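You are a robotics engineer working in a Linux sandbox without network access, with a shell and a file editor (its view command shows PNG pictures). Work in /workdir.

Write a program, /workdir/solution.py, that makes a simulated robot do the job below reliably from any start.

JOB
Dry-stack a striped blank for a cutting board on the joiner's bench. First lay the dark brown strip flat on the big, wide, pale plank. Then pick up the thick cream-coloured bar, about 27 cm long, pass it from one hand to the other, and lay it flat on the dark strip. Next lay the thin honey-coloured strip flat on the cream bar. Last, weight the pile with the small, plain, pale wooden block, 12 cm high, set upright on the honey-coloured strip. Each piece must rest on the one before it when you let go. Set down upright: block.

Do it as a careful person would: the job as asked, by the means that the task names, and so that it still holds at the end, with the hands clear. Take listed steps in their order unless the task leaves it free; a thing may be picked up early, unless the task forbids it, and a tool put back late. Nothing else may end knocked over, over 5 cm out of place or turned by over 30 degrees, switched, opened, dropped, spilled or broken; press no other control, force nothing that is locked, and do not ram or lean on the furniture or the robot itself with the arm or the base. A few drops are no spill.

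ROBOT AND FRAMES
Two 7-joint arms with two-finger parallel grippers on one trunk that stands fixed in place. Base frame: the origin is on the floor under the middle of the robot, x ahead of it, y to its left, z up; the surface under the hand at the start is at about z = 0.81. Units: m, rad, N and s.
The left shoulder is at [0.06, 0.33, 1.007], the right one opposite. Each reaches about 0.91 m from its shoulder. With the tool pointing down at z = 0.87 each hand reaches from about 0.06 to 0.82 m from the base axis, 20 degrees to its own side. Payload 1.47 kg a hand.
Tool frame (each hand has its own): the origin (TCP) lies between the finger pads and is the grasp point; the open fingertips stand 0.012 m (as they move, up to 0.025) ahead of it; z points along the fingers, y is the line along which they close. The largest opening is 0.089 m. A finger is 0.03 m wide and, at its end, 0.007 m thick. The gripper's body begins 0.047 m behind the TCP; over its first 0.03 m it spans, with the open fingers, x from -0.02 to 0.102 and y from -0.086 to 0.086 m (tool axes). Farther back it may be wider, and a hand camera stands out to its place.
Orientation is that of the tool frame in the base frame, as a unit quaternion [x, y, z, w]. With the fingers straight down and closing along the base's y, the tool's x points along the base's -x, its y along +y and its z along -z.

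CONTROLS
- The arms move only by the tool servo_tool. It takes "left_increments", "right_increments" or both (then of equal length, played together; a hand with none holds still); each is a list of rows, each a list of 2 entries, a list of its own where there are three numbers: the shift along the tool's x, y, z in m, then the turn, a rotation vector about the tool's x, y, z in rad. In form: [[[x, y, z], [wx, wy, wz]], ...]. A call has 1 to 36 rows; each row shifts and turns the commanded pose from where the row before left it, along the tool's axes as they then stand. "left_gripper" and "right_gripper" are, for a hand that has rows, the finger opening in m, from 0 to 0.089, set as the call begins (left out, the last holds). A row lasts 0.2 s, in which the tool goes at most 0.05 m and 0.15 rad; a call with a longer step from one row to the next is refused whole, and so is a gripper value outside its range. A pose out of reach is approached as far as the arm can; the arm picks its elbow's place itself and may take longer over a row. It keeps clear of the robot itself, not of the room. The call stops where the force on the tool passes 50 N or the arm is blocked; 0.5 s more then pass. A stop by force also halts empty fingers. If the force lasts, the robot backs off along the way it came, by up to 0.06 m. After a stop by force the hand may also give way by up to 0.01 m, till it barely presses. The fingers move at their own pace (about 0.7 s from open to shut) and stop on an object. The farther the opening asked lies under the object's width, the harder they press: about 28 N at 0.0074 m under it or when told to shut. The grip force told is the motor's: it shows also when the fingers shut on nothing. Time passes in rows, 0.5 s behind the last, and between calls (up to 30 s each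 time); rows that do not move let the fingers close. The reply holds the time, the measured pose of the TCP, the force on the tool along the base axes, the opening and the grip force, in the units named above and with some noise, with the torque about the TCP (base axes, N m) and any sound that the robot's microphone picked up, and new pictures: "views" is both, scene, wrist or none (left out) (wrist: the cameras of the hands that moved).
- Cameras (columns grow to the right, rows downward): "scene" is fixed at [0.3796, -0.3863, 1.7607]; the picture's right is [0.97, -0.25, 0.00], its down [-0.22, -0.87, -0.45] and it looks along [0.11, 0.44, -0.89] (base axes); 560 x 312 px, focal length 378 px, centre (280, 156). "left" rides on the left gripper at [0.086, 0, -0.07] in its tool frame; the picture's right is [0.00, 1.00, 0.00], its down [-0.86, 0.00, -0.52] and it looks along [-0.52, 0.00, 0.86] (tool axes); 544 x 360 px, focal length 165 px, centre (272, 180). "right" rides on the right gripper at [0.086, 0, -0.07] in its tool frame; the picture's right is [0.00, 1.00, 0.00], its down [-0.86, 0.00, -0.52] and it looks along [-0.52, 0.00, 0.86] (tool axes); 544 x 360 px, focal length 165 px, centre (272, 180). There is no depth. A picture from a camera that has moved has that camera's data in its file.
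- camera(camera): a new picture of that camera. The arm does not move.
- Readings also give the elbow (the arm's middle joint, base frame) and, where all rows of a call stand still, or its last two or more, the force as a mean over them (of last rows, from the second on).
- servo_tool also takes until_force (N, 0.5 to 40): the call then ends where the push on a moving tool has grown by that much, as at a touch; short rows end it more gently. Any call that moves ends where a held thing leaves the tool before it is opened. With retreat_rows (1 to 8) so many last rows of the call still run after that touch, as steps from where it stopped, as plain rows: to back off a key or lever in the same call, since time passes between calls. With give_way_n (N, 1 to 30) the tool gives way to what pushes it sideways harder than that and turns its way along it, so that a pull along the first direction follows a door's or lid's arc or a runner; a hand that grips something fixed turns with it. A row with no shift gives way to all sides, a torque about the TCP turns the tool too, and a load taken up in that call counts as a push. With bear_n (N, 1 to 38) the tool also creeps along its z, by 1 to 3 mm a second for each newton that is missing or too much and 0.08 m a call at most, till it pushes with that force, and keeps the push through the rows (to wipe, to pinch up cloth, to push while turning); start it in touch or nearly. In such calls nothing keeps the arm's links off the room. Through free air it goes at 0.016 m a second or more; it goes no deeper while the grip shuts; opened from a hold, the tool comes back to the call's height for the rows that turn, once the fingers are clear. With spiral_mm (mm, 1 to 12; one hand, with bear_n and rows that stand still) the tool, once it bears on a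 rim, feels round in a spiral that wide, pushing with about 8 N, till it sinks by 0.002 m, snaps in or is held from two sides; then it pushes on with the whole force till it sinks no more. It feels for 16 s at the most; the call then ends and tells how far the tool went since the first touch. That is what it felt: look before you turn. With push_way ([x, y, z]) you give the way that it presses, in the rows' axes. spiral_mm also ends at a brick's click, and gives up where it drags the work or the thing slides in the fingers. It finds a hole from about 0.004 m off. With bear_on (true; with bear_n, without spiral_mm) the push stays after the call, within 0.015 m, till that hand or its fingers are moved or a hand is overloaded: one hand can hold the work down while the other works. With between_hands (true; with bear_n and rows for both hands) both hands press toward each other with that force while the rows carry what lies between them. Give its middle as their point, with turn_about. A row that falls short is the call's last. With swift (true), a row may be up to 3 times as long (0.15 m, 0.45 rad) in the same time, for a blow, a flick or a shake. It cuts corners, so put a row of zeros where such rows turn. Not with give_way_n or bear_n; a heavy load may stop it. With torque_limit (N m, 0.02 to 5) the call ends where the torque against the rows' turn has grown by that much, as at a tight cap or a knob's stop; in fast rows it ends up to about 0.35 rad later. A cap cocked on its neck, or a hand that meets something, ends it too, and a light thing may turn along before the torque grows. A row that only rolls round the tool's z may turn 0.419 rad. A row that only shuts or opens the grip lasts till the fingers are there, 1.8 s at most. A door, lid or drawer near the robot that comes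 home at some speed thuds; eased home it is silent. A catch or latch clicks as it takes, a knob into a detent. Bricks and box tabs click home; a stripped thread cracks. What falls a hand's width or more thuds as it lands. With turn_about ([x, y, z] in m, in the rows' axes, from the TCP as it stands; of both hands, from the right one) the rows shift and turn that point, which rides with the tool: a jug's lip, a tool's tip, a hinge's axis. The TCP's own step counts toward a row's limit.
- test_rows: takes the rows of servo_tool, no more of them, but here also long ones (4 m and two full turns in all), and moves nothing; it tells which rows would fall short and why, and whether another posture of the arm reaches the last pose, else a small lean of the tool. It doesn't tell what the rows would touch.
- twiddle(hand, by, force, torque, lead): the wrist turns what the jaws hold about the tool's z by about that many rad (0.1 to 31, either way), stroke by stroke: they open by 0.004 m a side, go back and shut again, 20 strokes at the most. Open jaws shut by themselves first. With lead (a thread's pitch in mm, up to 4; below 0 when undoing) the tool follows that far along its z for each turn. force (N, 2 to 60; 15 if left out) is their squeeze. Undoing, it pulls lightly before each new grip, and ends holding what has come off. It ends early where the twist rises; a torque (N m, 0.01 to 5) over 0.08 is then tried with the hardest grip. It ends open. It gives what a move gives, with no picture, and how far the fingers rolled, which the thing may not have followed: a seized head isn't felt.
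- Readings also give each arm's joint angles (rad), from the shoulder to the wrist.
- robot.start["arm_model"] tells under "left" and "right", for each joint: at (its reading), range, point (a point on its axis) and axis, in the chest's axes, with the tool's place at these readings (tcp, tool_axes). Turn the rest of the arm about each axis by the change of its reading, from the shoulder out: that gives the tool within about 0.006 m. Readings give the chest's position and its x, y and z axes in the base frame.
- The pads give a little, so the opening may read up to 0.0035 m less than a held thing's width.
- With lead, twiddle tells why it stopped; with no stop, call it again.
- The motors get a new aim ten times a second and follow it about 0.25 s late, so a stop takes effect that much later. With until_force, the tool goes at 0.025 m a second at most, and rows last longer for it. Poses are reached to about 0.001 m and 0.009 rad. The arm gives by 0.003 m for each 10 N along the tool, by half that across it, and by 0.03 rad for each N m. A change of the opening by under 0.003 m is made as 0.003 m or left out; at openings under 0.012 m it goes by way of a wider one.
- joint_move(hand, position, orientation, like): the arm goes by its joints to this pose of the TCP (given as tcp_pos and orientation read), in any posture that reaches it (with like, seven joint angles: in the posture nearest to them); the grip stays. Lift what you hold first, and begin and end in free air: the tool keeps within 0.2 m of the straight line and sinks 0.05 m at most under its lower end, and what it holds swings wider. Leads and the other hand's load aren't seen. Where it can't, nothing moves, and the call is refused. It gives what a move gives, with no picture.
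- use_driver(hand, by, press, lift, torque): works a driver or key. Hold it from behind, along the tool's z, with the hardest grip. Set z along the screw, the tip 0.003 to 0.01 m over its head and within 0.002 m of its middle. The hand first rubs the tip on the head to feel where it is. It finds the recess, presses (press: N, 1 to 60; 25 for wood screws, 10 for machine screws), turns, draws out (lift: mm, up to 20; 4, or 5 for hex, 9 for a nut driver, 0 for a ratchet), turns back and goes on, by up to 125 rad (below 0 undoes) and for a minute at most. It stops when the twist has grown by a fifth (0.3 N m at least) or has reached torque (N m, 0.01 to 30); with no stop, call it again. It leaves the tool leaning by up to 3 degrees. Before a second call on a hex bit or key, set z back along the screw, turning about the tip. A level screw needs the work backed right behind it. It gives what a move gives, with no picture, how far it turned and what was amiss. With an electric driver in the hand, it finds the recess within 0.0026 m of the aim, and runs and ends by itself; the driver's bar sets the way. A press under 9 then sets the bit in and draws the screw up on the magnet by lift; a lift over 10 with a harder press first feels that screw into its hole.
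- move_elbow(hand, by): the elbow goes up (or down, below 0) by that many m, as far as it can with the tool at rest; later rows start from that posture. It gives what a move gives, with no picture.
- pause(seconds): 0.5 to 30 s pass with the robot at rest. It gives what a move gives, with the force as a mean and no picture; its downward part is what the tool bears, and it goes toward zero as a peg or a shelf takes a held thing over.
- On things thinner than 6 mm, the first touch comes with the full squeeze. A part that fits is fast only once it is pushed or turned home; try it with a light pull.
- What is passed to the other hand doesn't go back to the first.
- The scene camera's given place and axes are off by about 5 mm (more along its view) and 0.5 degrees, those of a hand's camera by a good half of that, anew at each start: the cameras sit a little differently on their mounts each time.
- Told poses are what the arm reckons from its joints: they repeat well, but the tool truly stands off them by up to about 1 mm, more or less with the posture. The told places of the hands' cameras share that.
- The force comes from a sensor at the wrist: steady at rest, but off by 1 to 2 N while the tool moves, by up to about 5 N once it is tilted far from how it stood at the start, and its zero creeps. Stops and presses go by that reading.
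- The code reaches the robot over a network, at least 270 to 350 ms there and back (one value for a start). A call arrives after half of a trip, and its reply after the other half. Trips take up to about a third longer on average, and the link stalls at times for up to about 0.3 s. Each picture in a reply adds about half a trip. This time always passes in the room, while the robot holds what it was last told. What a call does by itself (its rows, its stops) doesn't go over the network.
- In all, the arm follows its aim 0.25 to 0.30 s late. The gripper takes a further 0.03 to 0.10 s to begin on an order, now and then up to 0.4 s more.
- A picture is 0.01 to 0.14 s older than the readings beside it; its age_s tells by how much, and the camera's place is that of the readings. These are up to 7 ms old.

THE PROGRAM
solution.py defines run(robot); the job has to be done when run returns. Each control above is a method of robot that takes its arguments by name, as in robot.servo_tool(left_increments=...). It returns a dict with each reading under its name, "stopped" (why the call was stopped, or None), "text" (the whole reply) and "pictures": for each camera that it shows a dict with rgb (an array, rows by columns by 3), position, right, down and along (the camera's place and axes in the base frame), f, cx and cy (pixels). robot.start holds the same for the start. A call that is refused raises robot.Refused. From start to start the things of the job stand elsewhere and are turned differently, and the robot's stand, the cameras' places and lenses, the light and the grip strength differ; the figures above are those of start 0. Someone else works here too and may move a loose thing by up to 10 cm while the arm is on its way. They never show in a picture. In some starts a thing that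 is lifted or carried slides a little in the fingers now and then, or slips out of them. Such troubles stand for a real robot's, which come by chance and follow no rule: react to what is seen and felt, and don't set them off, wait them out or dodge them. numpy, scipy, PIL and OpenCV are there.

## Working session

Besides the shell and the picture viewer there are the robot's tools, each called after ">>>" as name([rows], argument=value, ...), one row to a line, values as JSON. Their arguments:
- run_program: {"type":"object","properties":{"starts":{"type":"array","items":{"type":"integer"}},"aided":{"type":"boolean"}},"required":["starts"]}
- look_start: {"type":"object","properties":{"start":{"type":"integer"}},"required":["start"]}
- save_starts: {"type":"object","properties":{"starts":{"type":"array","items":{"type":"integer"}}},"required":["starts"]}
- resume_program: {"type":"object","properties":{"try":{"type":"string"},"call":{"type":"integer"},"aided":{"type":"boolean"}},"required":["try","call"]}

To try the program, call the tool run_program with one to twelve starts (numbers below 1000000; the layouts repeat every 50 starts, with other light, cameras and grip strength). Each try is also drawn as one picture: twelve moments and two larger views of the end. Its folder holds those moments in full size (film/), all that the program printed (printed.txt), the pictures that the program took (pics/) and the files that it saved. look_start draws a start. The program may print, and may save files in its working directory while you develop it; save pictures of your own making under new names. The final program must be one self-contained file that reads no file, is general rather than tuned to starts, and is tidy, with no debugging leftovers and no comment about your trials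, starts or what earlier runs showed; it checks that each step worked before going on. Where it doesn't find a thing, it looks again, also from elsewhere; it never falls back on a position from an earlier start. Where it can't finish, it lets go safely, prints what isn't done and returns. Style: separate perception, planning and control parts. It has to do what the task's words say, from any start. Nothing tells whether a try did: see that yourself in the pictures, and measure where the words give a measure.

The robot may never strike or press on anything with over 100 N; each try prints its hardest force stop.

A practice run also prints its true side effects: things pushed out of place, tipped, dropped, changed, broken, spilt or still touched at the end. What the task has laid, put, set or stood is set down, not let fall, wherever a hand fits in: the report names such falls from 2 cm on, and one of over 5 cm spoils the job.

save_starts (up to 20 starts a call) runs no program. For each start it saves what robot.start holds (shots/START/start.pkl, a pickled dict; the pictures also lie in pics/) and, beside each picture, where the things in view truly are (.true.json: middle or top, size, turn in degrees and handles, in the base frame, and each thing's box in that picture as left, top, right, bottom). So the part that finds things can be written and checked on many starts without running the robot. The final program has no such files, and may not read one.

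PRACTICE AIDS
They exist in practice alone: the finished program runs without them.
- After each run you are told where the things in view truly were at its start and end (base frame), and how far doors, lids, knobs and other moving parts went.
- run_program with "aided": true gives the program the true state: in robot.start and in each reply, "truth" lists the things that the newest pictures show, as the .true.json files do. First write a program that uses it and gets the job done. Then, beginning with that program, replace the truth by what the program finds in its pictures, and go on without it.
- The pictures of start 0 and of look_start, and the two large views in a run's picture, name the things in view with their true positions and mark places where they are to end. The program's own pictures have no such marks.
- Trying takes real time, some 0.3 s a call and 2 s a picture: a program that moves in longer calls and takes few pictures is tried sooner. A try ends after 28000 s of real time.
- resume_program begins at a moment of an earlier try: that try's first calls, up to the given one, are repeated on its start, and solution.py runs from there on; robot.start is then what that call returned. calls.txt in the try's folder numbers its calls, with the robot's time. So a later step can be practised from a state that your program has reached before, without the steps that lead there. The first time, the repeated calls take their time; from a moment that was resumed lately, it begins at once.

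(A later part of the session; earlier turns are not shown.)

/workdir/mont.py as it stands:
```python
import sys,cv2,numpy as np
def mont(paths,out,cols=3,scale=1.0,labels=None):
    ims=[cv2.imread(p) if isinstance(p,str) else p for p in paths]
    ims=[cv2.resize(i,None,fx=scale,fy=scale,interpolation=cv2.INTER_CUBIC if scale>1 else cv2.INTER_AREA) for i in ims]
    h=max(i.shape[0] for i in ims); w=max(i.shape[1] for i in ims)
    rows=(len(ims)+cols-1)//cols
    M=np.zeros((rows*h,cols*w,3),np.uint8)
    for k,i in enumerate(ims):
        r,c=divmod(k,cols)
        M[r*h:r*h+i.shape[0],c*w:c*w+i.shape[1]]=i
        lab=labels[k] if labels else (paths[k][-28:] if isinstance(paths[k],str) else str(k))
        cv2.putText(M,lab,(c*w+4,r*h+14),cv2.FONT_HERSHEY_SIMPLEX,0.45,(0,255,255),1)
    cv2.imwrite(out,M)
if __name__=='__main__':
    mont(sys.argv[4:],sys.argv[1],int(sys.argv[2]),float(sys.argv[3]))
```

View /workdir/runs/003_start2/film.png

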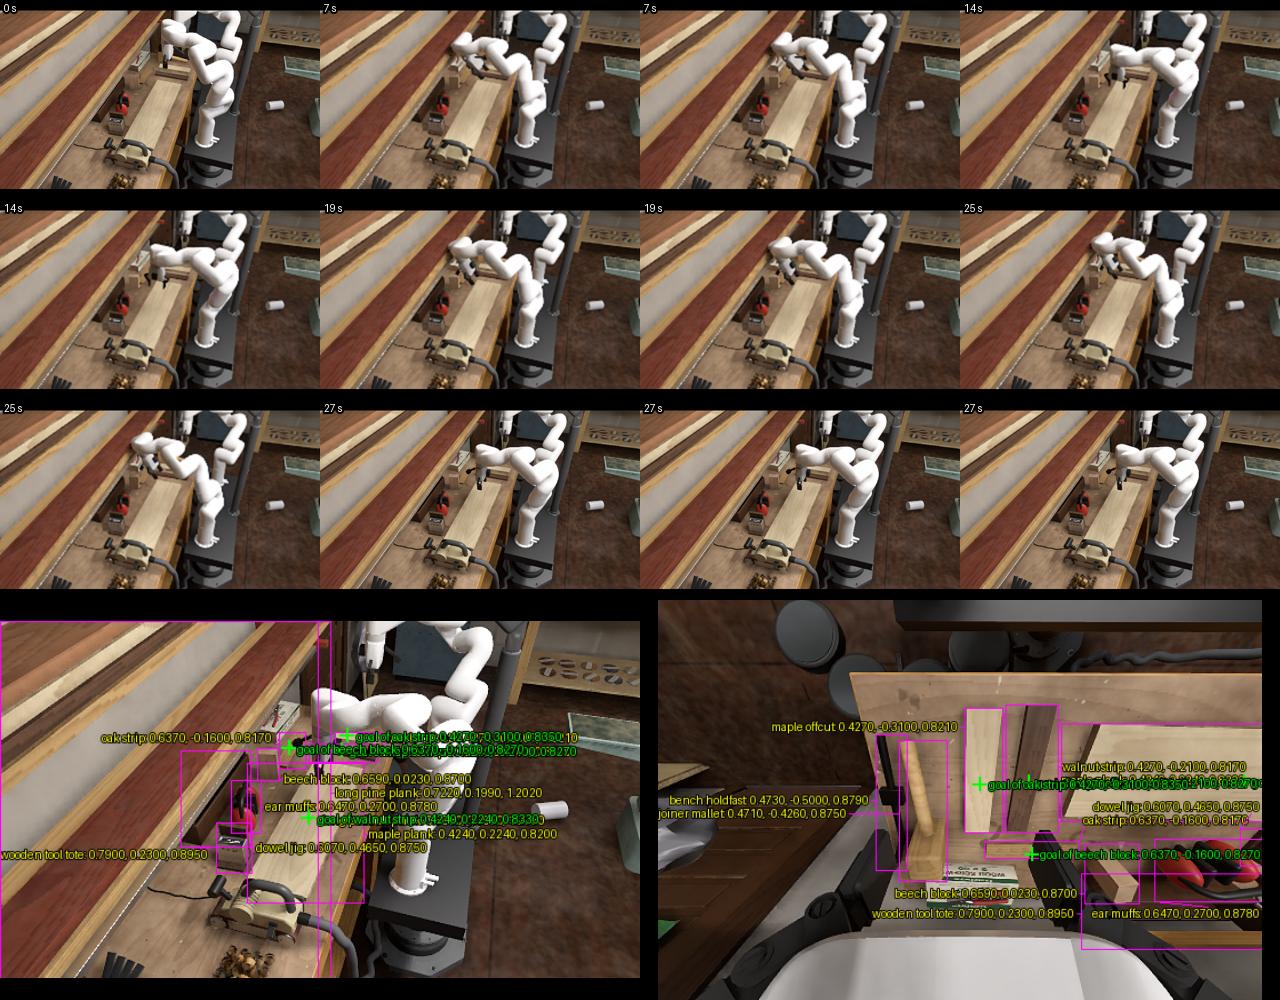

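```bash
cd /workdir; cat > kin0.py <<'E'
import numpy as np,pickle
from scipy.spatial.transform import Rotation as Rot
def zero_model(m,chest):
    P=np.array(m['point'],float)+chest;A=np.array(m['axis'],float);A/=np.linalg.norm(A,axis=1)[:,None]
    tcp=np.array(m['tcp'])+chest;T=np.array(m['tool_axes'],float).T
    for j in range(6,-1,-1):
        R=Rot.from_rotvec(-A[j]*m['at'][j]).as_matrix()
        for k in range(j+1,7): P[k]=P[j]+R@(P[k]-P[j]);A[k]=R@A[k]
        tcp=P[j]+R@(tcp-P[j]);T=R@T
    return P,A,tcp,T
def fk(Z,q):
    P,A,tcp,T=Z;R=np.eye(3);t=np.zeros(3);out=[]
    for j in range(7):
        Rj=Rot.from_rotvec(A[j]*q[j]).as_matrix()
        t=t+R@(P[j]-Rj@P[j]);R=R@Rj;out.append((R,t))
    return out,R@tcp+t,R@T
if __name__=='__main__':
    np.set_printoptions(precision=4,suppress=True)
    for s in (0,7):
        d=pickle.load(open(f'shots/{s}/start.pkl','rb'))
        for h in ('left','right'):
            Z=zero_model(d['arm_model'][h],np.array(d['chest position']))
            print(h);print(np.c_[Z[0],Z[1]]);print(Z[2],Z[3].T.round(3).tolist())
    L=pickle.load(open('runs/003_start2/log.pkl','rb'))
    d=L[0][1];Z=zero_model(d['arm_model']['left'],np.array(d['chest position']))
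    for tag,r in L:
        F,p,R=fk(Z,r['left_joint angles'])
        print(tag,(p-r['left_tcp_pos'])*1e3,p,'wrist',F[4][0]@Z[0][5]+F[4][1],'top',p-0.247*R[:,2])
E
python3 kin0.py
```

```text
left
[[ 0.0602  0.3301  1.0069  0.      0.     -1.    ]
 [ 0.0602  0.3301  1.0069  0.      1.      0.    ]
 [ 0.0602  0.3301  1.2999  0.      0.     -1.    ]
 [ 0.1127  0.3301  1.2999  0.0001  1.     -0.0001]
 [ 0.0352  0.3301  1.6425  0.0001 -0.0001 -1.    ]
 [ 0.0352  0.3301  1.6425  0.0001  1.     -0.0001]
 [-0.0408  0.3302  1.7394  0.0002 -0.0002 -1.    ]]
[-0.0408  0.3303  1.8892] [[-1.0, 0.0, -0.0], [-0.0, -1.0, 0.0], [-0.0, 0.0, 1.0]]
right
[[ 0.0602 -0.3299  1.0069  0.      0.      1.    ]
 [ 0.0602 -0.3299  1.0069 -0.0001  1.      0.    ]
 [ 0.0603 -0.3299  1.2999  0.      0.      1.    ]
 [ 0.1127 -0.33    1.2999 -0.0001  1.     -0.    ]
 [ 0.0351 -0.3299  1.6424 -0.      0.      1.    ]
 [ 0.0351 -0.3299  1.6424 -0.0001  1.      0.    ]
 [-0.0409 -0.3299  1.7394  0.     -0.      1.    ]]
[-0.0409 -0.3299  1.8892] [[-1.0, -0.0, 0.0], [0.0, -1.0, -0.0], [0.0, -0.0, 1.0]]
left
[[ 0.06    0.3298  1.0071  0.      0.     -1.    ]
 [ 0.06    0.3298  1.0071 -0.0001  1.      0.    ]
 [ 0.06    0.3298  1.3001  0.0001 -0.     -1.    ]
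 [ 0.1124  0.3298  1.3001 -0.0001  1.     -0.0001]
 [ 0.0348  0.3298  1.6426  0.0002 -0.0001 -1.    ]
 [ 0.0348  0.3298  1.6426 -0.0001  1.     -0.0001]
 [-0.0412  0.3298  1.7396  0.0001 -0.0001 -1.    ]]
[-0.0413  0.3298  1.8894] [[-1.0, -0.0, -0.0], [0.0, -1.0, 0.0], [-0.0, 0.0, 1.0]]
right
[[ 0.06   -0.3302  1.0071  0.      0.      1.    ]
 [ 0.06   -0.3302  1.0071 -0.      1.      0.    ]
 [ 0.06   -0.3302  1.3001 -0.      0.      1.    ]
 [ 0.1124 -0.3302  1.3001 -0.0001  1.      0.    ]
 [ 0.0349 -0.3303  1.6426 -0.0001 -0.0001  1.    ]
 [ 0.0349 -0.3303  1.6426 -0.      1.      0.0001]
 [-0.0411 -0.3302  1.7396 -0.0001 -0.0001  1.    ]]
[-0.0411 -0.3302  1.8894] [[-1.0, 0.0, -0.0], [-0.0, -1.0, -0.0], [-0.0, -0.0, 1.0]]
start [-0.4297 -0.1843 -0.6374] [0.381  0.0914 1.1327] wrist [0.3215 0.1389 1.3793] top [0.3812 0.0921 1.3797]
r0 [-0.5297 -0.3843 -0.6374] [0.381  0.0914 1.1327] wrist [0.3215 0.1389 1.3793] top [0.3812 0.0921 1.3797]
fw [ 0.129  -0.9795 -0.0527] [0.4073 0.1218 1.0641] wrist [0.5239 0.15   1.2927] top [0.576  0.1232 1.2445]
fw [0.0346 0.1687 0.5688] [0.3924 0.1255 1.0713] wrist [0.5148 0.1517 1.2971] top [0.5653 0.124  1.2477]
fw [ 0.1231 -0.3412 -0.1396] [0.3938 0.1288 1.0644] wrist [0.5192 0.154  1.2886] top [0.5693 0.1273 1.2382]
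mid [-0.6835 -0.281  -0.2564] [0.3996 0.1996 1.0495] wrist [0.331  0.2308 1.2964] top [0.3996 0.1984 1.2965]
mid [-0.176  -0.5041  0.2395] [0.4195 0.1997 1.0201] wrist [0.3488 0.2247 1.2671] top [0.42   0.1985 1.2671]
cf [-0.0588 -0.1603 -0.2167] [0.4498 0.1985 1.0317] wrist [0.5086 0.2143 1.2826] top [0.5724 0.1952 1.2461]
cf [ 0.3043 -0.4156 -0.0406] [0.45   0.1529 1.0304] wrist [0.5119 0.1729 1.2801] top [0.5736 0.1474 1.2441]
cf [ 0.0559 -0.2432 -0.5859] [0.4496 0.1011 1.0288] wrist [0.5143 0.1279 1.2773] top [0.5734 0.0954 1.2425]
cf [ 0.8485 -0.0976  0.1182] [0.4481 0.1005 1.0326] wrist [0.5162 0.128  1.2801] top [0.5747 0.0953 1.2447]
cf [ 0.1863 -0.8319 -0.4229] [0.4438 0.099  1.038 ] wrist [0.5191 0.1265 1.2833] top [0.5763 0.0932 1.2463]
cf [ 0.523  -0.1241  0.2393] [0.442  0.1    1.0429] wrist [0.5209 0.1271 1.2872] top [0.5775 0.0936 1.2494]
cf [-0.1508 -0.2697 -0.1219] [0.4007 0.1502 0.9983] wrist [0.334  0.1838 1.2454] top [0.4022 0.1506 1.2453]
```

```bash
cd /workdir; cat > carve.py <<'E'
from kin0 import *
import cv2
from mont import mont
res={}
views=[]
for s in range(40):
    d=pickle.load(open(f'shots/{s}/start.pkl','rb'))
    p=d['pictures']['scene'];im=cv2.GaussianBlur(p['rgb'],(0,0),0.7).astype(float)
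    # white balance from brightest low-sat pixels
    mx=im.max(2);mn=im.min(2);w=(mn>np.percentile(mn,95))
    im=im/np.median(im[w],0)
    mx=im.max(2);mn=im.min(2)
    m=((mn/(mx+1e-3)>0.78)&(mn>0.3))
    m=cv2.morphologyEx(m.astype(np.uint8),cv2.MORPH_CLOSE,np.ones((3,3)))
    views.append((d,p,m))
g=np.mgrid[-0.2:0.2:0.005,-0.2:0.2:0.005,0.9:1.92:0.005].reshape(3,-1).T
tiles=[];labs=[]
for h in ('left','right'):
    sg=1 if h=='left' else -1
    for link,(z0,z1) in {1:(0.92,1.25),2:(1.1,1.4),3:(1.2,1.5),4:(1.35,1.73),5:(1.55,1.78),6:(1.68,1.92)}.items():
        X=g[(g[:,2]>z0)&(g[:,2]<z1)]+[0.04 if link<5 else -0.02,0.33*sg,0]
        n=np.zeros(len(X));k=np.zeros(len(X))
        for d,p,m in views:
            Z=zero_model(d['arm_model'][h],np.array(d['chest position']))
            F,_,_=fk(Z,d[h+'_joint angles']);R,t=F[link]
            W=X@R.T+t-p['position'];z=W@p['along'];u=np.round(W@p['right']/z*p['f']+p['cx']-.5).astype(int);v=np.round(W@p['down']/z*p['f']+p['cy']-.5).astype(int)
            ok=(z>0.05)&(u>=0)&(u<560)&(v>=0)&(v<312)
            n+=ok;k[ok]+=m[v[ok],u[ok]]
        good=(n>=8)&(k>=0.88*n)
        res[h,link]=X[good]
        for ax,name in ((0,'x'),(1,'y')):
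            im=np.zeros((320,320,3),np.uint8)
            Y=X[good]-[0.06,0.33*sg,0]
            for a,b in zip(Y[:,ax],Y[:,2]): cv2.rectangle(im,(int(160+a*800)-2,int(319-(b-z0)*800)-2),(int(160+a*800)+2,int(319-(b-z0)*800)+2),(200,200,200),-1)
            for a in np.arange(-0.2,0.2,0.05): cv2.line(im,(int(160+a*800),0),(int(160+a*800),319),(0,0,255) if abs(a)<1e-6 else (90,60,0),1)
            for b in np.arange(0.9,2,0.05):
                y=int(319-(b-z0)*800);cv2.line(im,(0,y),(319,y),(90,60,0),1);cv2.putText(im,f'{b:.2f}',(0,y),0,0.35,(0,255,0))
            tiles.append(im);labs.append(f'{h} link{link+1} {name}')
mont(tiles,'v/a.png',6,0.9,labs)
pickle.dump(res,open('carve.pkl','wb'))
E
python3 carve.py
```

```text
(no output)
```

View /workdir/v/a.png

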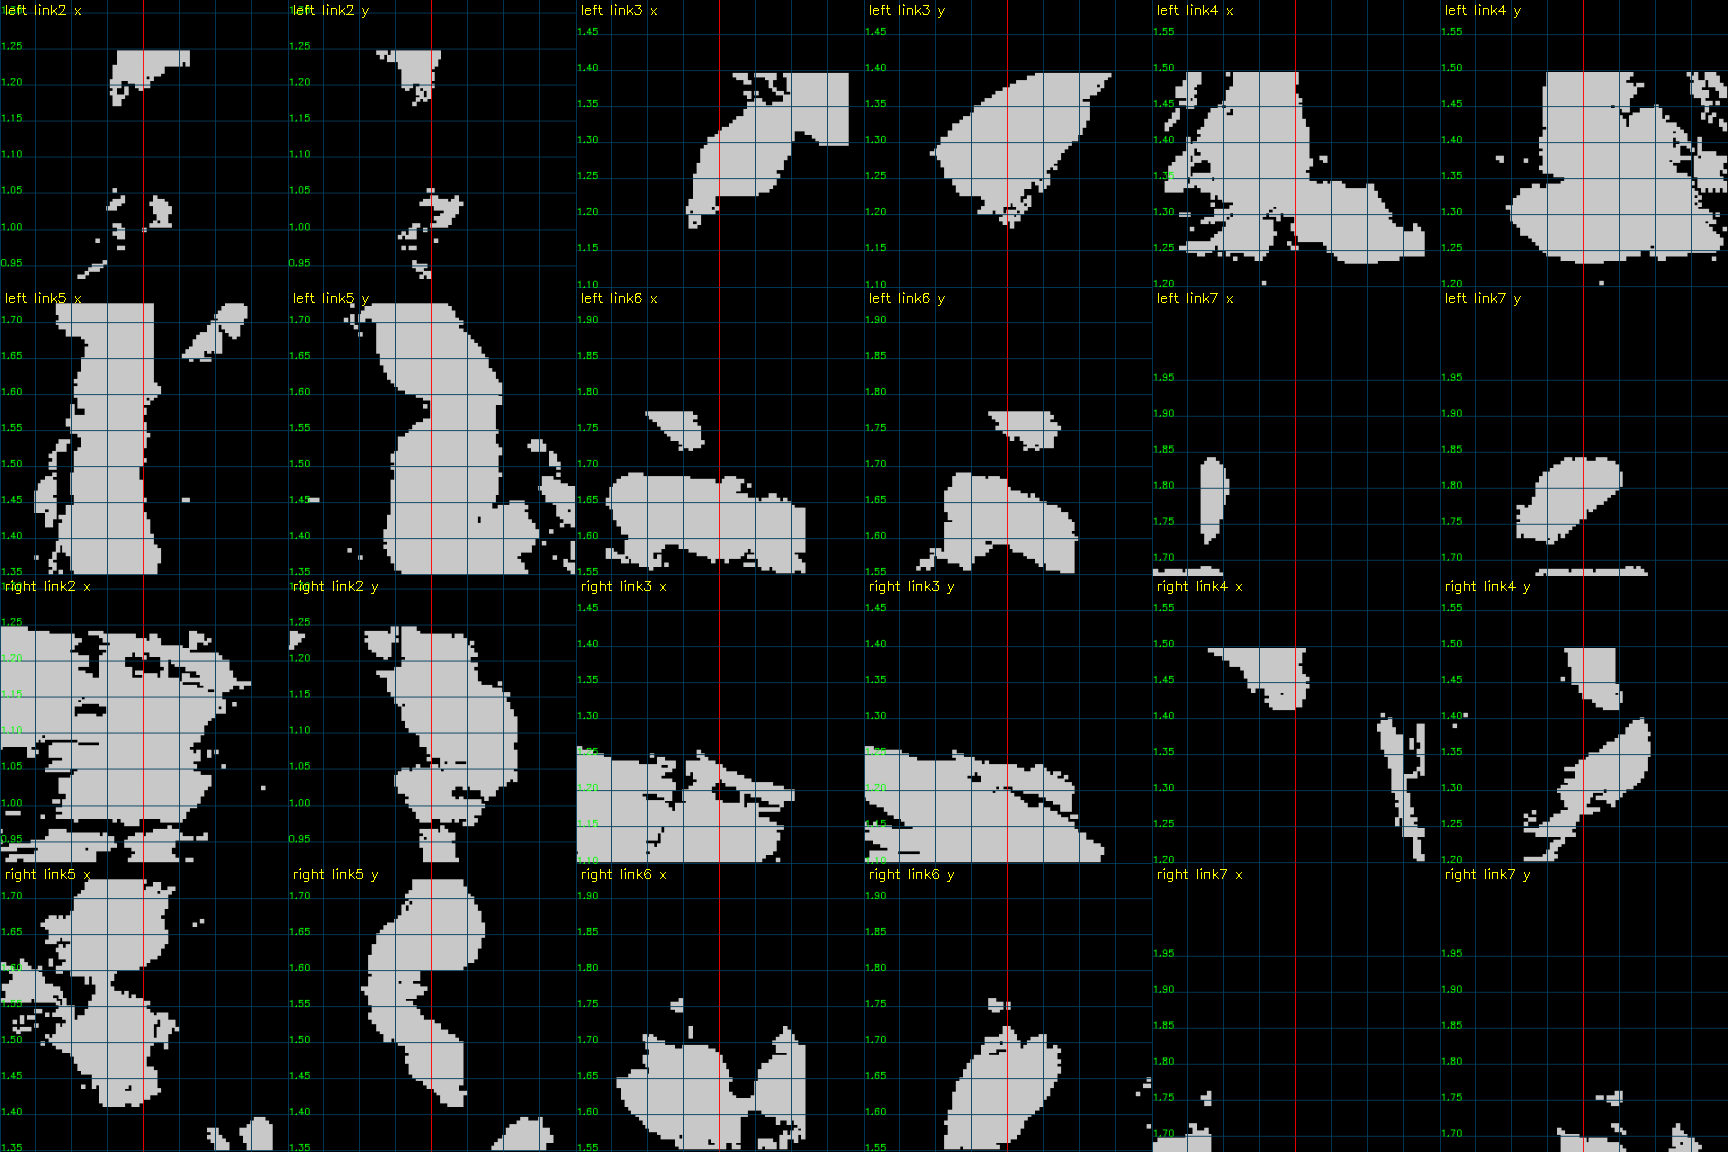

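```bash
cd /workdir; cat > explib.py <<'E'
import numpy as np, pickle
from scipy.spatial.transform import Rotation as Rot
LOG=[]
def tool(yaw=0,tilt=0,spin=0):
    # fingers lean by tilt towards azimuth yaw; spin 0: camera underneath, 180: on top
    R0=np.diag([-1.,1,-1])
    return Rot.from_euler('z',yaw,degrees=True).as_matrix()@R0@Rot.from_euler('y',-tilt,degrees=True).as_matrix()@Rot.from_euler('z',-spin,degrees=True).as_matrix()
def zero_model(m,chest):
    P=np.array(m['point'],float)+chest;A=np.array(m['axis'],float);A/=np.linalg.norm(A,axis=1)[:,None]
    tcp=np.array(m['tcp'])+chest;T=np.array(m['tool_axes'],float).T
    for j in range(6,-1,-1):
        R=Rot.from_rotvec(-A[j]*m['at'][j]).as_matrix()
        for k in range(j+1,7): P[k]=P[j]+R@(P[k]-P[j]);A[k]=R@A[k]
        tcp=P[j]+R@(tcp-P[j]);T=R@T
    return P,A,tcp,T
def fk(Z,q):
    P,A,tcp,T=Z;R=np.eye(3);t=np.zeros(3);out=[]
    Rs=Rot.from_rotvec(A*np.array(q)[:,None]).as_matrix()
    for j in range(7):
        Rj=Rs[j]
        t=t+R@(P[j]-Rj@P[j]);R=R@Rj;out.append((R,t))
    return out,R@tcp+t,R@T
def jac(Z,q):
    F,p,R=fk(Z,q);J=np.zeros((6,7))
    for j,(Rj,t) in enumerate(F):
        a=Rj@Z[1][j];J[:3,j]=np.cross(a,p-(Rj@Z[0][j]+t));J[3:,j]=a
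    return J,p,R
def ik(Z,q,p1,R1,n=8,W=np.ones(7)):
    q=np.array(q,float)
    for i in range(n):
        J,p,R=jac(Z,q);e=np.r_[p1-p,Rot.from_matrix(R1@R.T).as_rotvec()]
        if np.abs(e).max()<1e-5:break
        Jw=J/W
        q+=Jw.T@np.linalg.solve(J@Jw.T+1e-5*np.eye(6),e)
    return q,np.abs(e).max()
SPH=[(2,(0.0525,0.0,0.293),0.06),(3,(0.0525,-0.05,0.293),0.05),(3,(-0.025,-0.02,0.34),0.055),(3,(-0.025,0,0.41),0.048),(3,(-0.025,0,0.47),0.046),
(4,(-0.025,0.025,0.51),0.043),(4,(-0.025,0.055,0.555),0.036),(4,(-0.025,0.06,0.595),0.036),(4,(-0.025,0.05,0.6355),0.042),
(5,(-0.025,-0.02,0.6355),0.045),(5,(-0.101,0,0.625),0.048),(5,(-0.101,0,0.675),0.042),(5,(-0.101,0,0.72),0.04)]
def spheres(Z,q,h):
    F,p,R=fk(Z,q);s=1 if h=='left' else -1
    C=[F[l][0]@(Z[0][0]+np.array(c)*[1,s,1])+F[l][1] for l,c,r in SPH];r=[r for l,c,r in SPH]
    for c,rr in (((0.086,0,-0.07),0.025),((0,0.05,-0.07),0.035),((0,-0.05,-0.07),0.035),((0,0,-0.12),0.04),((-0.05,0,-0.12),0.03),((0,0.045,0),0.015),((0,-0.045,0),0.015)):
        C.append(p+R@np.array(c));r.append(rr)
    return np.array(C),np.array(r)
class B:
    def __init__(s,robot):
        s.r=robot; s.last=robot.start; LOG.append(('start',robot.start))
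        s.Z={h:zero_model(robot.start['arm_model'][h],np.array(robot.start['chest position'])) for h in ('left','right')}
    def pose(s,h): return np.array(s.last[h+'_tcp_pos']),Rot.from_quat(s.last[h+'_orientation']).as_matrix()
    def rows(s,p0,R0,p1,R1,ds=0.04,da=0.13):
        w=Rot.from_matrix(R0.T@R1).as_rotvec()
        n=max(1,int(np.ceil(max(np.linalg.norm(p1-p0)/ds,np.linalg.norm(w)/da))))
        out=[];R=R0
        for i in range(n):
            out.append([(R.T@(p1-p0)/n).tolist(),(w/n).tolist()]); R=R@Rot.from_rotvec(w/n).as_matrix()
        return out
    def safe(s,h,p1,R1,xr=0.58,zlow=0.9):
        p,R=s.pose(h);q=s.last[h+'_joint angles']
        for a,w in s.rows(p,R,p1,R1):
            p=p+R@a;R=R@Rot.from_rotvec(w).as_matrix()
            q,e=ik(s.Z[h],q,p,R)
            C,r=spheres(s.Z[h],q,h)
            if e>1e-3 or abs(q[6])>3.0 or q[5]>3.0 or q[3]<0.3 or q[3]>3: return False
            if ((C[:,0]+r>xr)&(C[:,2]+r>1.12)).any() or (C[:,2]-r<zlow).any(): return False
        return True
    def go(s,h,p,R=None,tag='',ds=0.04,check=True,xr=0.58,quiet=False,**kw):
        p0,R0=s.pose(h); p=np.array(p,float); R=R0 if R is None else R
        if check and not s.safe(h,p,R,xr):
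            if not quiet: print(tag,'unsafe')
            return
        rows=s.rows(p0,R0,p,R,ds)
        s.last=r=s.r.servo_tool(**{h+'_increments':rows},**kw); r['rows']=(h,rows); LOG.append((tag,r))
        p1,R1=s.pose(h)
        if not quiet or r['stopped']: print(tag,h,'t',r['time_s'],'err mm',np.round((p1-p)*1e3,1),'rot',round(Rot.from_matrix(R1.T@R).magnitude(),4),r['stopped'],r[h+'_joint angles'],r[h+'_contact_force'])
        return r
    def save(s): pickle.dump(LOG,open('log.pkl','wb'))
E
cat explib.py > solution.py; cat >> solution.py <<'E'
def run(robot):
    b=B(robot)
    b.go('right',[0.35,-0.25,1.05],tool(0,0),'r0')
    for y,z in ((0.12,1.02),(0.18,1.02),(0.18,0.98)):
        b.go('left',[0.5,y,z],tool(0,50),'fw',views='wrist')
    b.go('left',[0.38,0.2,1.05],tool(0,0),'mid')
    b.go('left',[0.36,0.2,1.05],tool(90,0),'mid')
    b.go('left',[0.36,0.10,1.15],tool(-90,80,180),'side',views='wrist')
    b.go('right',[0.35,-0.15,1.0],tool(0,0),'r1',views='none')
    LOG.append(('cam',robot.camera(camera='left')))
    b.go('right',[0.35,-0.15,1.0],tool(-90,0),'r1',right_gripper=0.06)
    LOG.append(('cam',robot.camera(camera='left')))
    b.go('right',[0.35,-0.15,1.0],tool(-178,0),'r1',views='scene')
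    LOG.append(('cam',robot.camera(camera='left')))
    b.go('right',[0.3,-0.35,1.05],tool(-90,0),'r1')
    b.go('left',[0.36,0.2,1.05],tool(90,0),'mid')
    rng=np.random.default_rng(0)
    n=0
    for i in range(2000):
        p,R=b.pose('left')
        p1=p+rng.normal(size=3)*0.06;R1=Rot.from_rotvec(rng.normal(size=3)*[0.2,0.2,0.4]).as_matrix()@R
        if not(0.3<p1[0]<0.6 and -0.05<p1[1]<0.4 and 0.98<p1[2]<1.1) or R1[2,2]>-0.5: continue
        if b.go('left',p1,R1,'walk',quiet=True): n+=1
        if n>=70: break
    b.save()
E
```

```text
(no output)
```

>>> run_program(starts=[35])

```text
start 35: the program ran to its end; ended at 160 s after 85 calls; force stops 0; side effects: none; picture: runs/004_start35/film.png
truly, at the start (base frame, m): walnut strip middle [0.48, -0.143, 0.817], turned 0.0 degrees; maple plank middle [0.46, 0.237, 0.82], turned -91.0 degrees; maple offcut middle [0.48, -0.243, 0.821], turned 0.0 degrees; oak strip middle [0.69, -0.093, 0.817], turned -90.0 degrees; beech block middle [0.763, 0.12, 0.87], turned 170.0 degrees; ear muffs middle [0.7, 0.337, 0.878], turned -75.0 degrees; joiner mallet middle [0.525, -0.359, 0.875], turned -90.0 degrees; long pine plank middle [0.82, 0.2, 1.202], turned -90.0 degrees; bench holdfast middle [0.526, -0.433, 0.879], turned -90.0 degrees
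truly, at the end (base frame, m): walnut strip middle [0.48, -0.143, 0.817], turned 0.0 degrees; maple plank middle [0.46, 0.237, 0.82], turned -91.0 degrees; maple offcut middle [0.48, -0.243, 0.821], turned 0.0 degrees; oak strip middle [0.69, -0.093, 0.817], turned -90.0 degrees; beech block middle [0.763, 0.12, 0.87], turned 170.0 degrees; bench holdfast middle [0.526, -0.433, 0.879], turned -90.0 degrees; joiner mallet middle [0.525, -0.359, 0.875], turned -90.0 degrees
r0 right t 1.4 err mm [-0.3 -0.2  0. ] rot 0.002 None [1.009, -0.74, -0.518, 2.335, -0.342, 1.482, -2.501] [-0.1, 0.3, -0.2]
fw left t 3.6 err mm [ 0.  -0.1 -0.4] rot 0.0072 None [1.045, -0.377, -0.483, 2.482, -1.332, 0.571, -1.585] [0.4, 0.6, 0.1]
fw left t 5.2 err mm [-0.1  0.4  0.8] rot 0.0048 None [0.988, -0.518, -0.571, 2.571, -1.395, 0.553, -1.682] [0.8, 0.5, -0.1]
fw left t 6.8 err mm [ 0.5 -0.4 -1.1] rot 0.009 None [0.956, -0.414, -0.588, 2.597, -1.588, 0.463, -1.468] [0.9, 0.4, -0.1]
mid left t 9.4 err mm [-0.7  0.8  0.7] rot 0.0118 None [1.269, -0.628, -0.663, 2.225, -0.372, 1.44, -2.398] [0.4, 0.2, 0.1]
mid left t 12.9 err mm [ 0.8  0.1 -0.5] rot 0.0096 None [0.873, -0.56, -0.358, 2.279, -0.187, 1.398, -0.963] [0.6, 0.1, -0.2]
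side left t 16.0 err mm [-0.6 -0.6 -1. ] rot 0.0071 None [1.29, -1.134, -0.876, 2.634, 0.62, 0.672, -1.485] [1.2, 0.4, -0.6]
r1 right t 17.6 err mm [0.4 0.4 0.3] rot 0.0066 None [1.117, -0.517, -0.468, 2.372, -0.239, 1.251, -2.361] [0.3, 0.5, -0.3]
r1 right t 21.6 err mm [ 0.7  0.2 -0.3] rot 0.0053 None [0.806, -0.473, -0.215, 2.386, -0.101, 1.216, -0.927] [-0.1, 0.2, -0.2]
r1 right t 25.4 err mm [-0.9 -0.5  0.1] rot 0.01 None [0.522, -0.468, 0.026, 2.391, 0.017, 1.211, 0.511] [-0.2, 0.3, -0.2]
r1 right t 29.3 err mm [ 1.8 -0.1  0.5] rot 0.0115 None [0.71, -0.984, -0.471, 2.445, -0.389, 1.62, -1.166] [-0.2, 0.1, -0.2]
mid left t 32.4 err mm [-0.7 -0.5  0.8] rot 0.0085 None [0.859, -0.564, -0.34, 2.283, -0.185, 1.395, -0.965] [-0.1, 0.0, -0.2]
```

```bash
cd /workdir; cat > ov.py <<'E'
from explib import *
import cv2
from mont import mont
L=pickle.load(open('runs/004_start35/log.pkl','rb'))
d=L[0][1];Z={h:zero_model(d['arm_model'][h],np.array(d['chest position'])) for h in ('left','right')}
def proj(p,X):
    W=np.atleast_2d(X)-p['position'];z=W@p['along'];return np.c_[W@p['right']/z*p['f']+p['cx'],W@p['down']/z*p['f']+p['cy']],z
T=[];last=d
for tag,r in L[1:]:
    if 'left_joint angles' in r: last=r
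    for c,p in r.get('pictures',{}).items():
        im=cv2.resize(p['rgb'][:,:,::-1].copy(),None,fx=1.6,fy=1.6,interpolation=cv2.INTER_CUBIC)
        for h in (['right'] if c=='left' else ['left','right']):
            C,rr=spheres(Z[h],last[h+'_joint angles'],h)
            uv,z=proj(p,C)
            for a,zz,r1 in zip(uv,z,rr):
                if zz>0.05 and tag!='fw': cv2.circle(im,tuple((a*1.6).astype(int)),int(1.6*r1/zz*p['f']),(0,200,0),1)
        T.append(im); print(tag,c,p['position'],p['along'])
mont([T[i] for i in (0,2,4,5,6,7)],'v/a.png',2,1)
E
python3 ov.py
```

```text
fw left [0.3909 0.1207 0.9992] [ 0.9876 -0.0051 -0.1571]
fw left [0.3909 0.1806 0.9998] [ 0.9878  0.0035 -0.1563]
fw left [0.3915 0.1799 0.9576] [ 0.9888  0.0047 -0.149 ]
side left [0.3599 0.1537 1.2465] [-0.0061 -0.7497 -0.6618]
cam left [0.3601 0.1539 1.2466] [-0.0039 -0.7494 -0.6621]
cam left [0.3601 0.1538 1.2466] [-0.0041 -0.7493 -0.6622]
r1 scene [0.5212 0.9441 1.4513] [-0.0546 -0.7998 -0.5978]
cam left [0.3602 0.1538 1.2466] [-0.0041 -0.7493 -0.6622]
```

View /workdir/v/a.png

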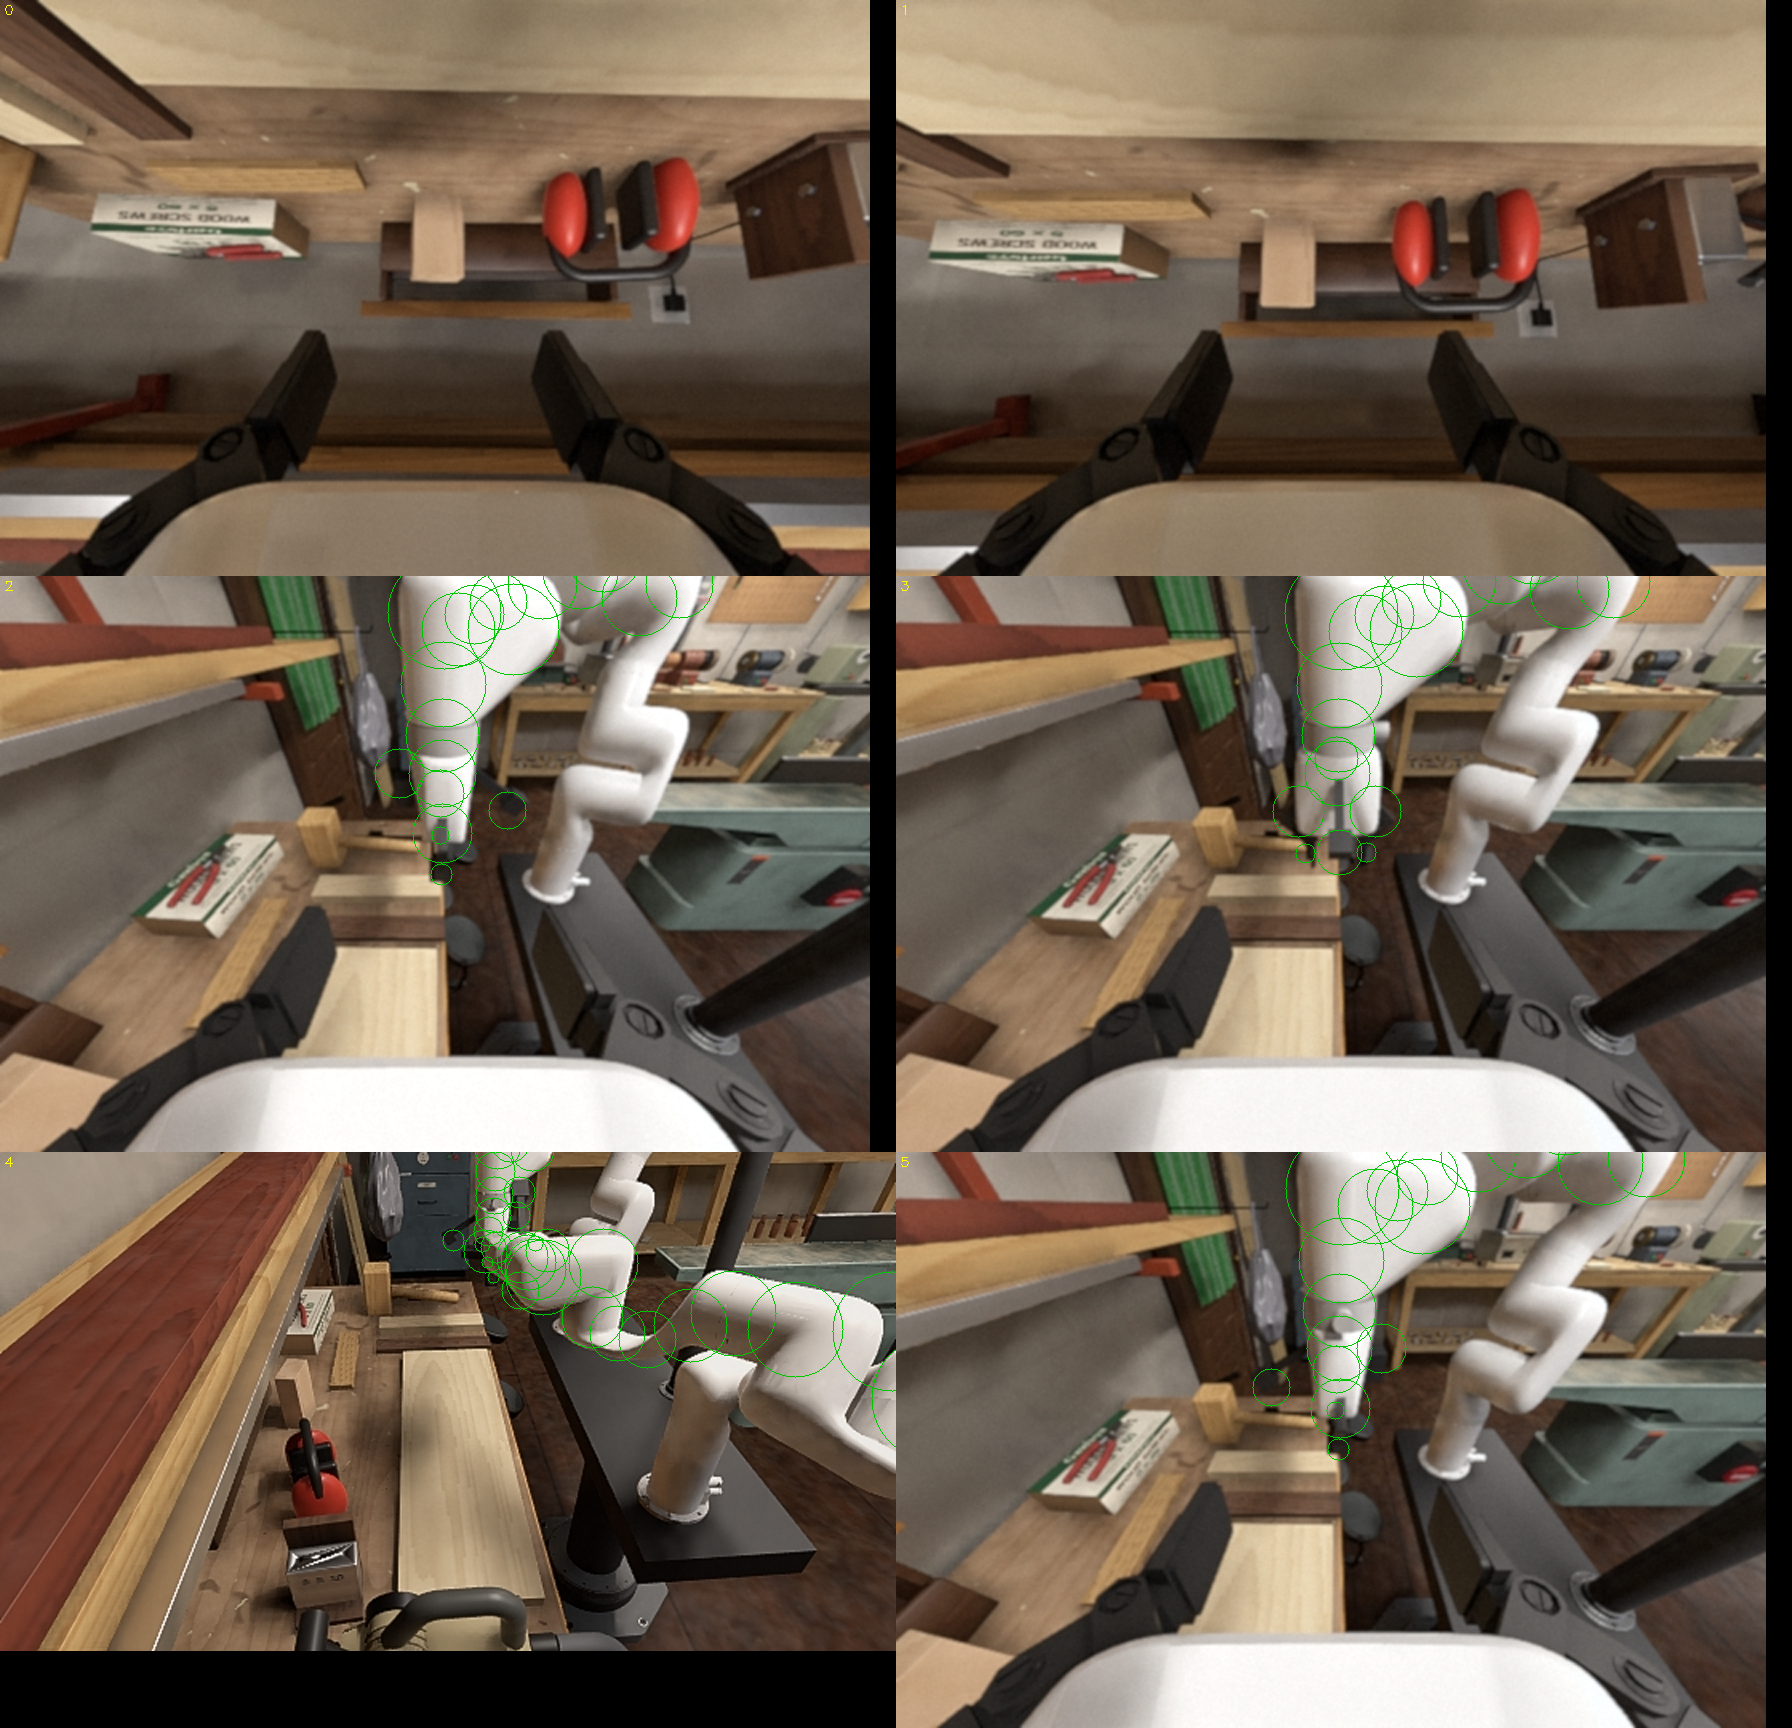

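```bash
cd /workdir; cat > rack.py <<'E'
from explib import *
import cv2
from mont import mont
L=pickle.load(open('runs/004_start35/log.pkl','rb'))
P=[p for tag,r in L[1:] for c,p in r.get('pictures',{}).items()]
def proj(p,X):
    W=X-p['position'];z=W@p['along'];return np.stack([W@p['right']/z*p['f']+p['cx']-.5,W@p['down']/z*p['f']+p['cy']-.5],-1).astype(np.float32)
x,z=np.meshgrid(np.arange(0.64,0.98,0.0005),np.arange(1.30,1.05,-0.0005))
T=[]
for i,y in ((0,-0.35),(2,-0.35),(4,-0.2),(6,0.2),(4,-0.42),(0,-0.42)):
    uv=proj(P[i],np.stack([x,np.full_like(x,y),z],-1))
    im=cv2.remap(P[i]['rgb'][:,:,::-1],uv,None,cv2.INTER_CUBIC)
    for a in np.arange(0.66,0.98,0.02):
        u=int((a-0.64)*2000);cv2.line(im,(u,0),(u,499),(0,120,0));cv2.putText(im,f'{a:.2f}',(u,495),0,0.35,(0,255,255))
    for a in np.arange(1.06,1.3,0.02):
        u=int((1.3-a)*2000);cv2.line(im,(0,u),(679,u),(0,120,0));cv2.putText(im,f'{a:.2f}',(0,u),0,0.35,(0,255,255))
    T.append(im)
mont(T,'v/a.png',3,0.85)
# controller
d=L[0][1];Z={h:zero_model(d['arm_model'][h],np.array(d['chest position'])) for h in ('left','right')}
last=d
np.set_printoptions(precision=3,suppress=True,linewidth=150)
k=0
for tag,r in L[1:]:
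    if 'rows' not in r: continue
    h,rows=r['rows'];q=np.array(last[h+'_joint angles']);_,p,R=fk(Z[h],q)
    for a,w in rows:
        p=p+R@a;R=R@Rot.from_rotvec(w).as_matrix();q,e=ik(Z[h],q,p,R)
    k+=1
    if k<30: print(tag,h,len(rows),np.array(r[h+'_joint angles']),np.array(r[h+'_joint angles'])-q)
    last=r
E
python3 rack.py
```

```text
r0 right 3 [ 1.009 -0.74  -0.518  2.335 -0.342  1.482 -2.501] [-0.006  0.001  0.006  0.002  0.004 -0.002 -0.004]
fw left 7 [ 1.045 -0.377 -0.483  2.482 -1.332  0.571 -1.585] [-0.014  0.001  0.01   0.004  0.005 -0.013 -0.006]
fw left 2 [ 0.988 -0.518 -0.571  2.571 -1.395  0.553 -1.682] [ 0.022 -0.006 -0.014 -0.004  0.002  0.019 -0.005]
fw left 2 [ 0.956 -0.414 -0.588  2.597 -1.588  0.463 -1.468] [-0.01   0.007  0.013  0.    -0.011  0.002  0.018]
mid left 7 [ 1.269 -0.628 -0.663  2.225 -0.372  1.44  -2.398] [ 0.046 -0.029 -0.029  0.002 -0.027  0.008  0.018]
mid left 13 [ 0.873 -0.56  -0.358  2.279 -0.187  1.398 -0.963] [-0.014  0.005  0.006 -0.002  0.009 -0.    -0.001]
side left 11 [ 1.29  -1.134 -0.876  2.634  0.62   0.672 -1.485] [ 0.018 -0.011 -0.012 -0.    -0.03  -0.004  0.02 ]
r1 right 3 [ 1.117 -0.517 -0.468  2.372 -0.239  1.251 -2.361] [-0.008  0.008  0.01  -0.006  0.006  0.004 -0.005]
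r1 right 13 [ 0.806 -0.473 -0.215  2.386 -0.101  1.216 -0.927] [ 0.001 -0.    -0.004  0.002 -0.001 -0.004 -0.005]
r1 right 12 [ 0.522 -0.468  0.026  2.391  0.017  1.211  0.511] [ 0.003 -0.007 -0.006  0.006  0.002 -0.005  0.006]
r1 right 12 [ 0.71  -0.984 -0.471  2.445 -0.389  1.62  -1.166] [-0.005  0.006  0.002 -0.003  0.001 -0.004 -0.014]
mid left 11 [ 0.859 -0.564 -0.34   2.283 -0.185  1.395 -0.965] [-0.021  0.001  0.018 -0.     0.008 -0.002  0.001]
walk left 2 [ 0.845 -0.578 -0.269  2.213 -0.229  1.417 -0.784] [ 0.022 -0.006 -0.02   0.002 -0.005 -0.     0.002]
walk left 3 [ 0.808 -0.607 -0.565  2.367 -0.194  1.023 -1.03 ] [-0.012  0.009  0.01  -0.001  0.007  0.004 -0.004]
walk left 3 [ 0.623 -0.562 -0.442  2.414 -0.478  0.939 -0.869] [-0.006  0.002  0.002 -0.     0.009 -0.004 -0.008]
walk left 2 [ 0.693 -0.407 -0.654  2.456 -0.382  0.572 -0.873] [ 0.012 -0.006 -0.009  0.    -0.022  0.     0.017]
walk left 2 [ 0.524 -0.545 -0.379  2.594 -0.565  0.724 -0.531] [-0.009 -0.006  0.004  0.009 -0.001 -0.009 -0.001]
walk left 6 [ 0.321 -0.504  0.185  2.503 -0.787  1.189  0.347] [-0.     0.002 -0.002 -0.001 -0.    -0.    -0.001]
walk left 4 [ 0.204 -0.457  0.01   2.47  -0.688  1.251  0.424] [ 0.022  0.001 -0.019 -0.005 -0.003  0.006 -0.001]
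walk left 3 [ 0.229 -0.508  0.056  2.304 -0.408  1.382  0.613] [-0.006  0.003  0.007 -0.002  0.002  0.001  0.004]
walk left 4 [ 0.278 -0.501 -0.29   2.274 -0.248  1.162  0.054] [-0.006  0.004  0.003 -0.     0.001  0.    -0.003]
walk left 3 [ 0.166 -1.016 -0.386  2.709 -0.234  1.018  0.077] [ 0.013 -0.004 -0.009 -0.001 -0.005  0.003  0.006]
walk left 2 [ 0.129 -1.14  -0.093  2.738 -0.119  1.038  0.426] [-0.01   0.002  0.015  0.001  0.001 -0.002  0.004]
walk left 4 [ 0.089 -1.021 -0.042  2.901 -0.358  0.513  0.286] [ 0.003  0.002 -0.008 -0.003  0.012  0.003 -0.012]
walk left 5 [-0.248 -0.791  0.442  2.704 -0.26   0.499  1.03 ] [-0.01  -0.008  0.013  0.004  0.004 -0.006  0.004]
walk left 8 [-0.271 -0.733  0.347  2.953 -0.709 -0.117  0.419] [ 0.018  0.    -0.013  0.     0.011  0.009 -0.016]
walk left 2 [-0.284 -0.745  0.396  2.979 -0.761 -0.255  0.34 ] [ 0.002  0.003 -0.003  0.002  0.008 -0.    -0.011]
walk left 2 [-0.239 -0.436  0.216  2.74  -0.955 -0.34   0.342] [-0.042  0.002  0.023 -0.016 -0.068 -0.011  0.061]
walk left 3 [ 0.681 -0.372 -0.403  2.52  -0.935  0.     0.318] [-0.059  0.003  0.062  0.012  0.075 -0.013 -0.054]
```

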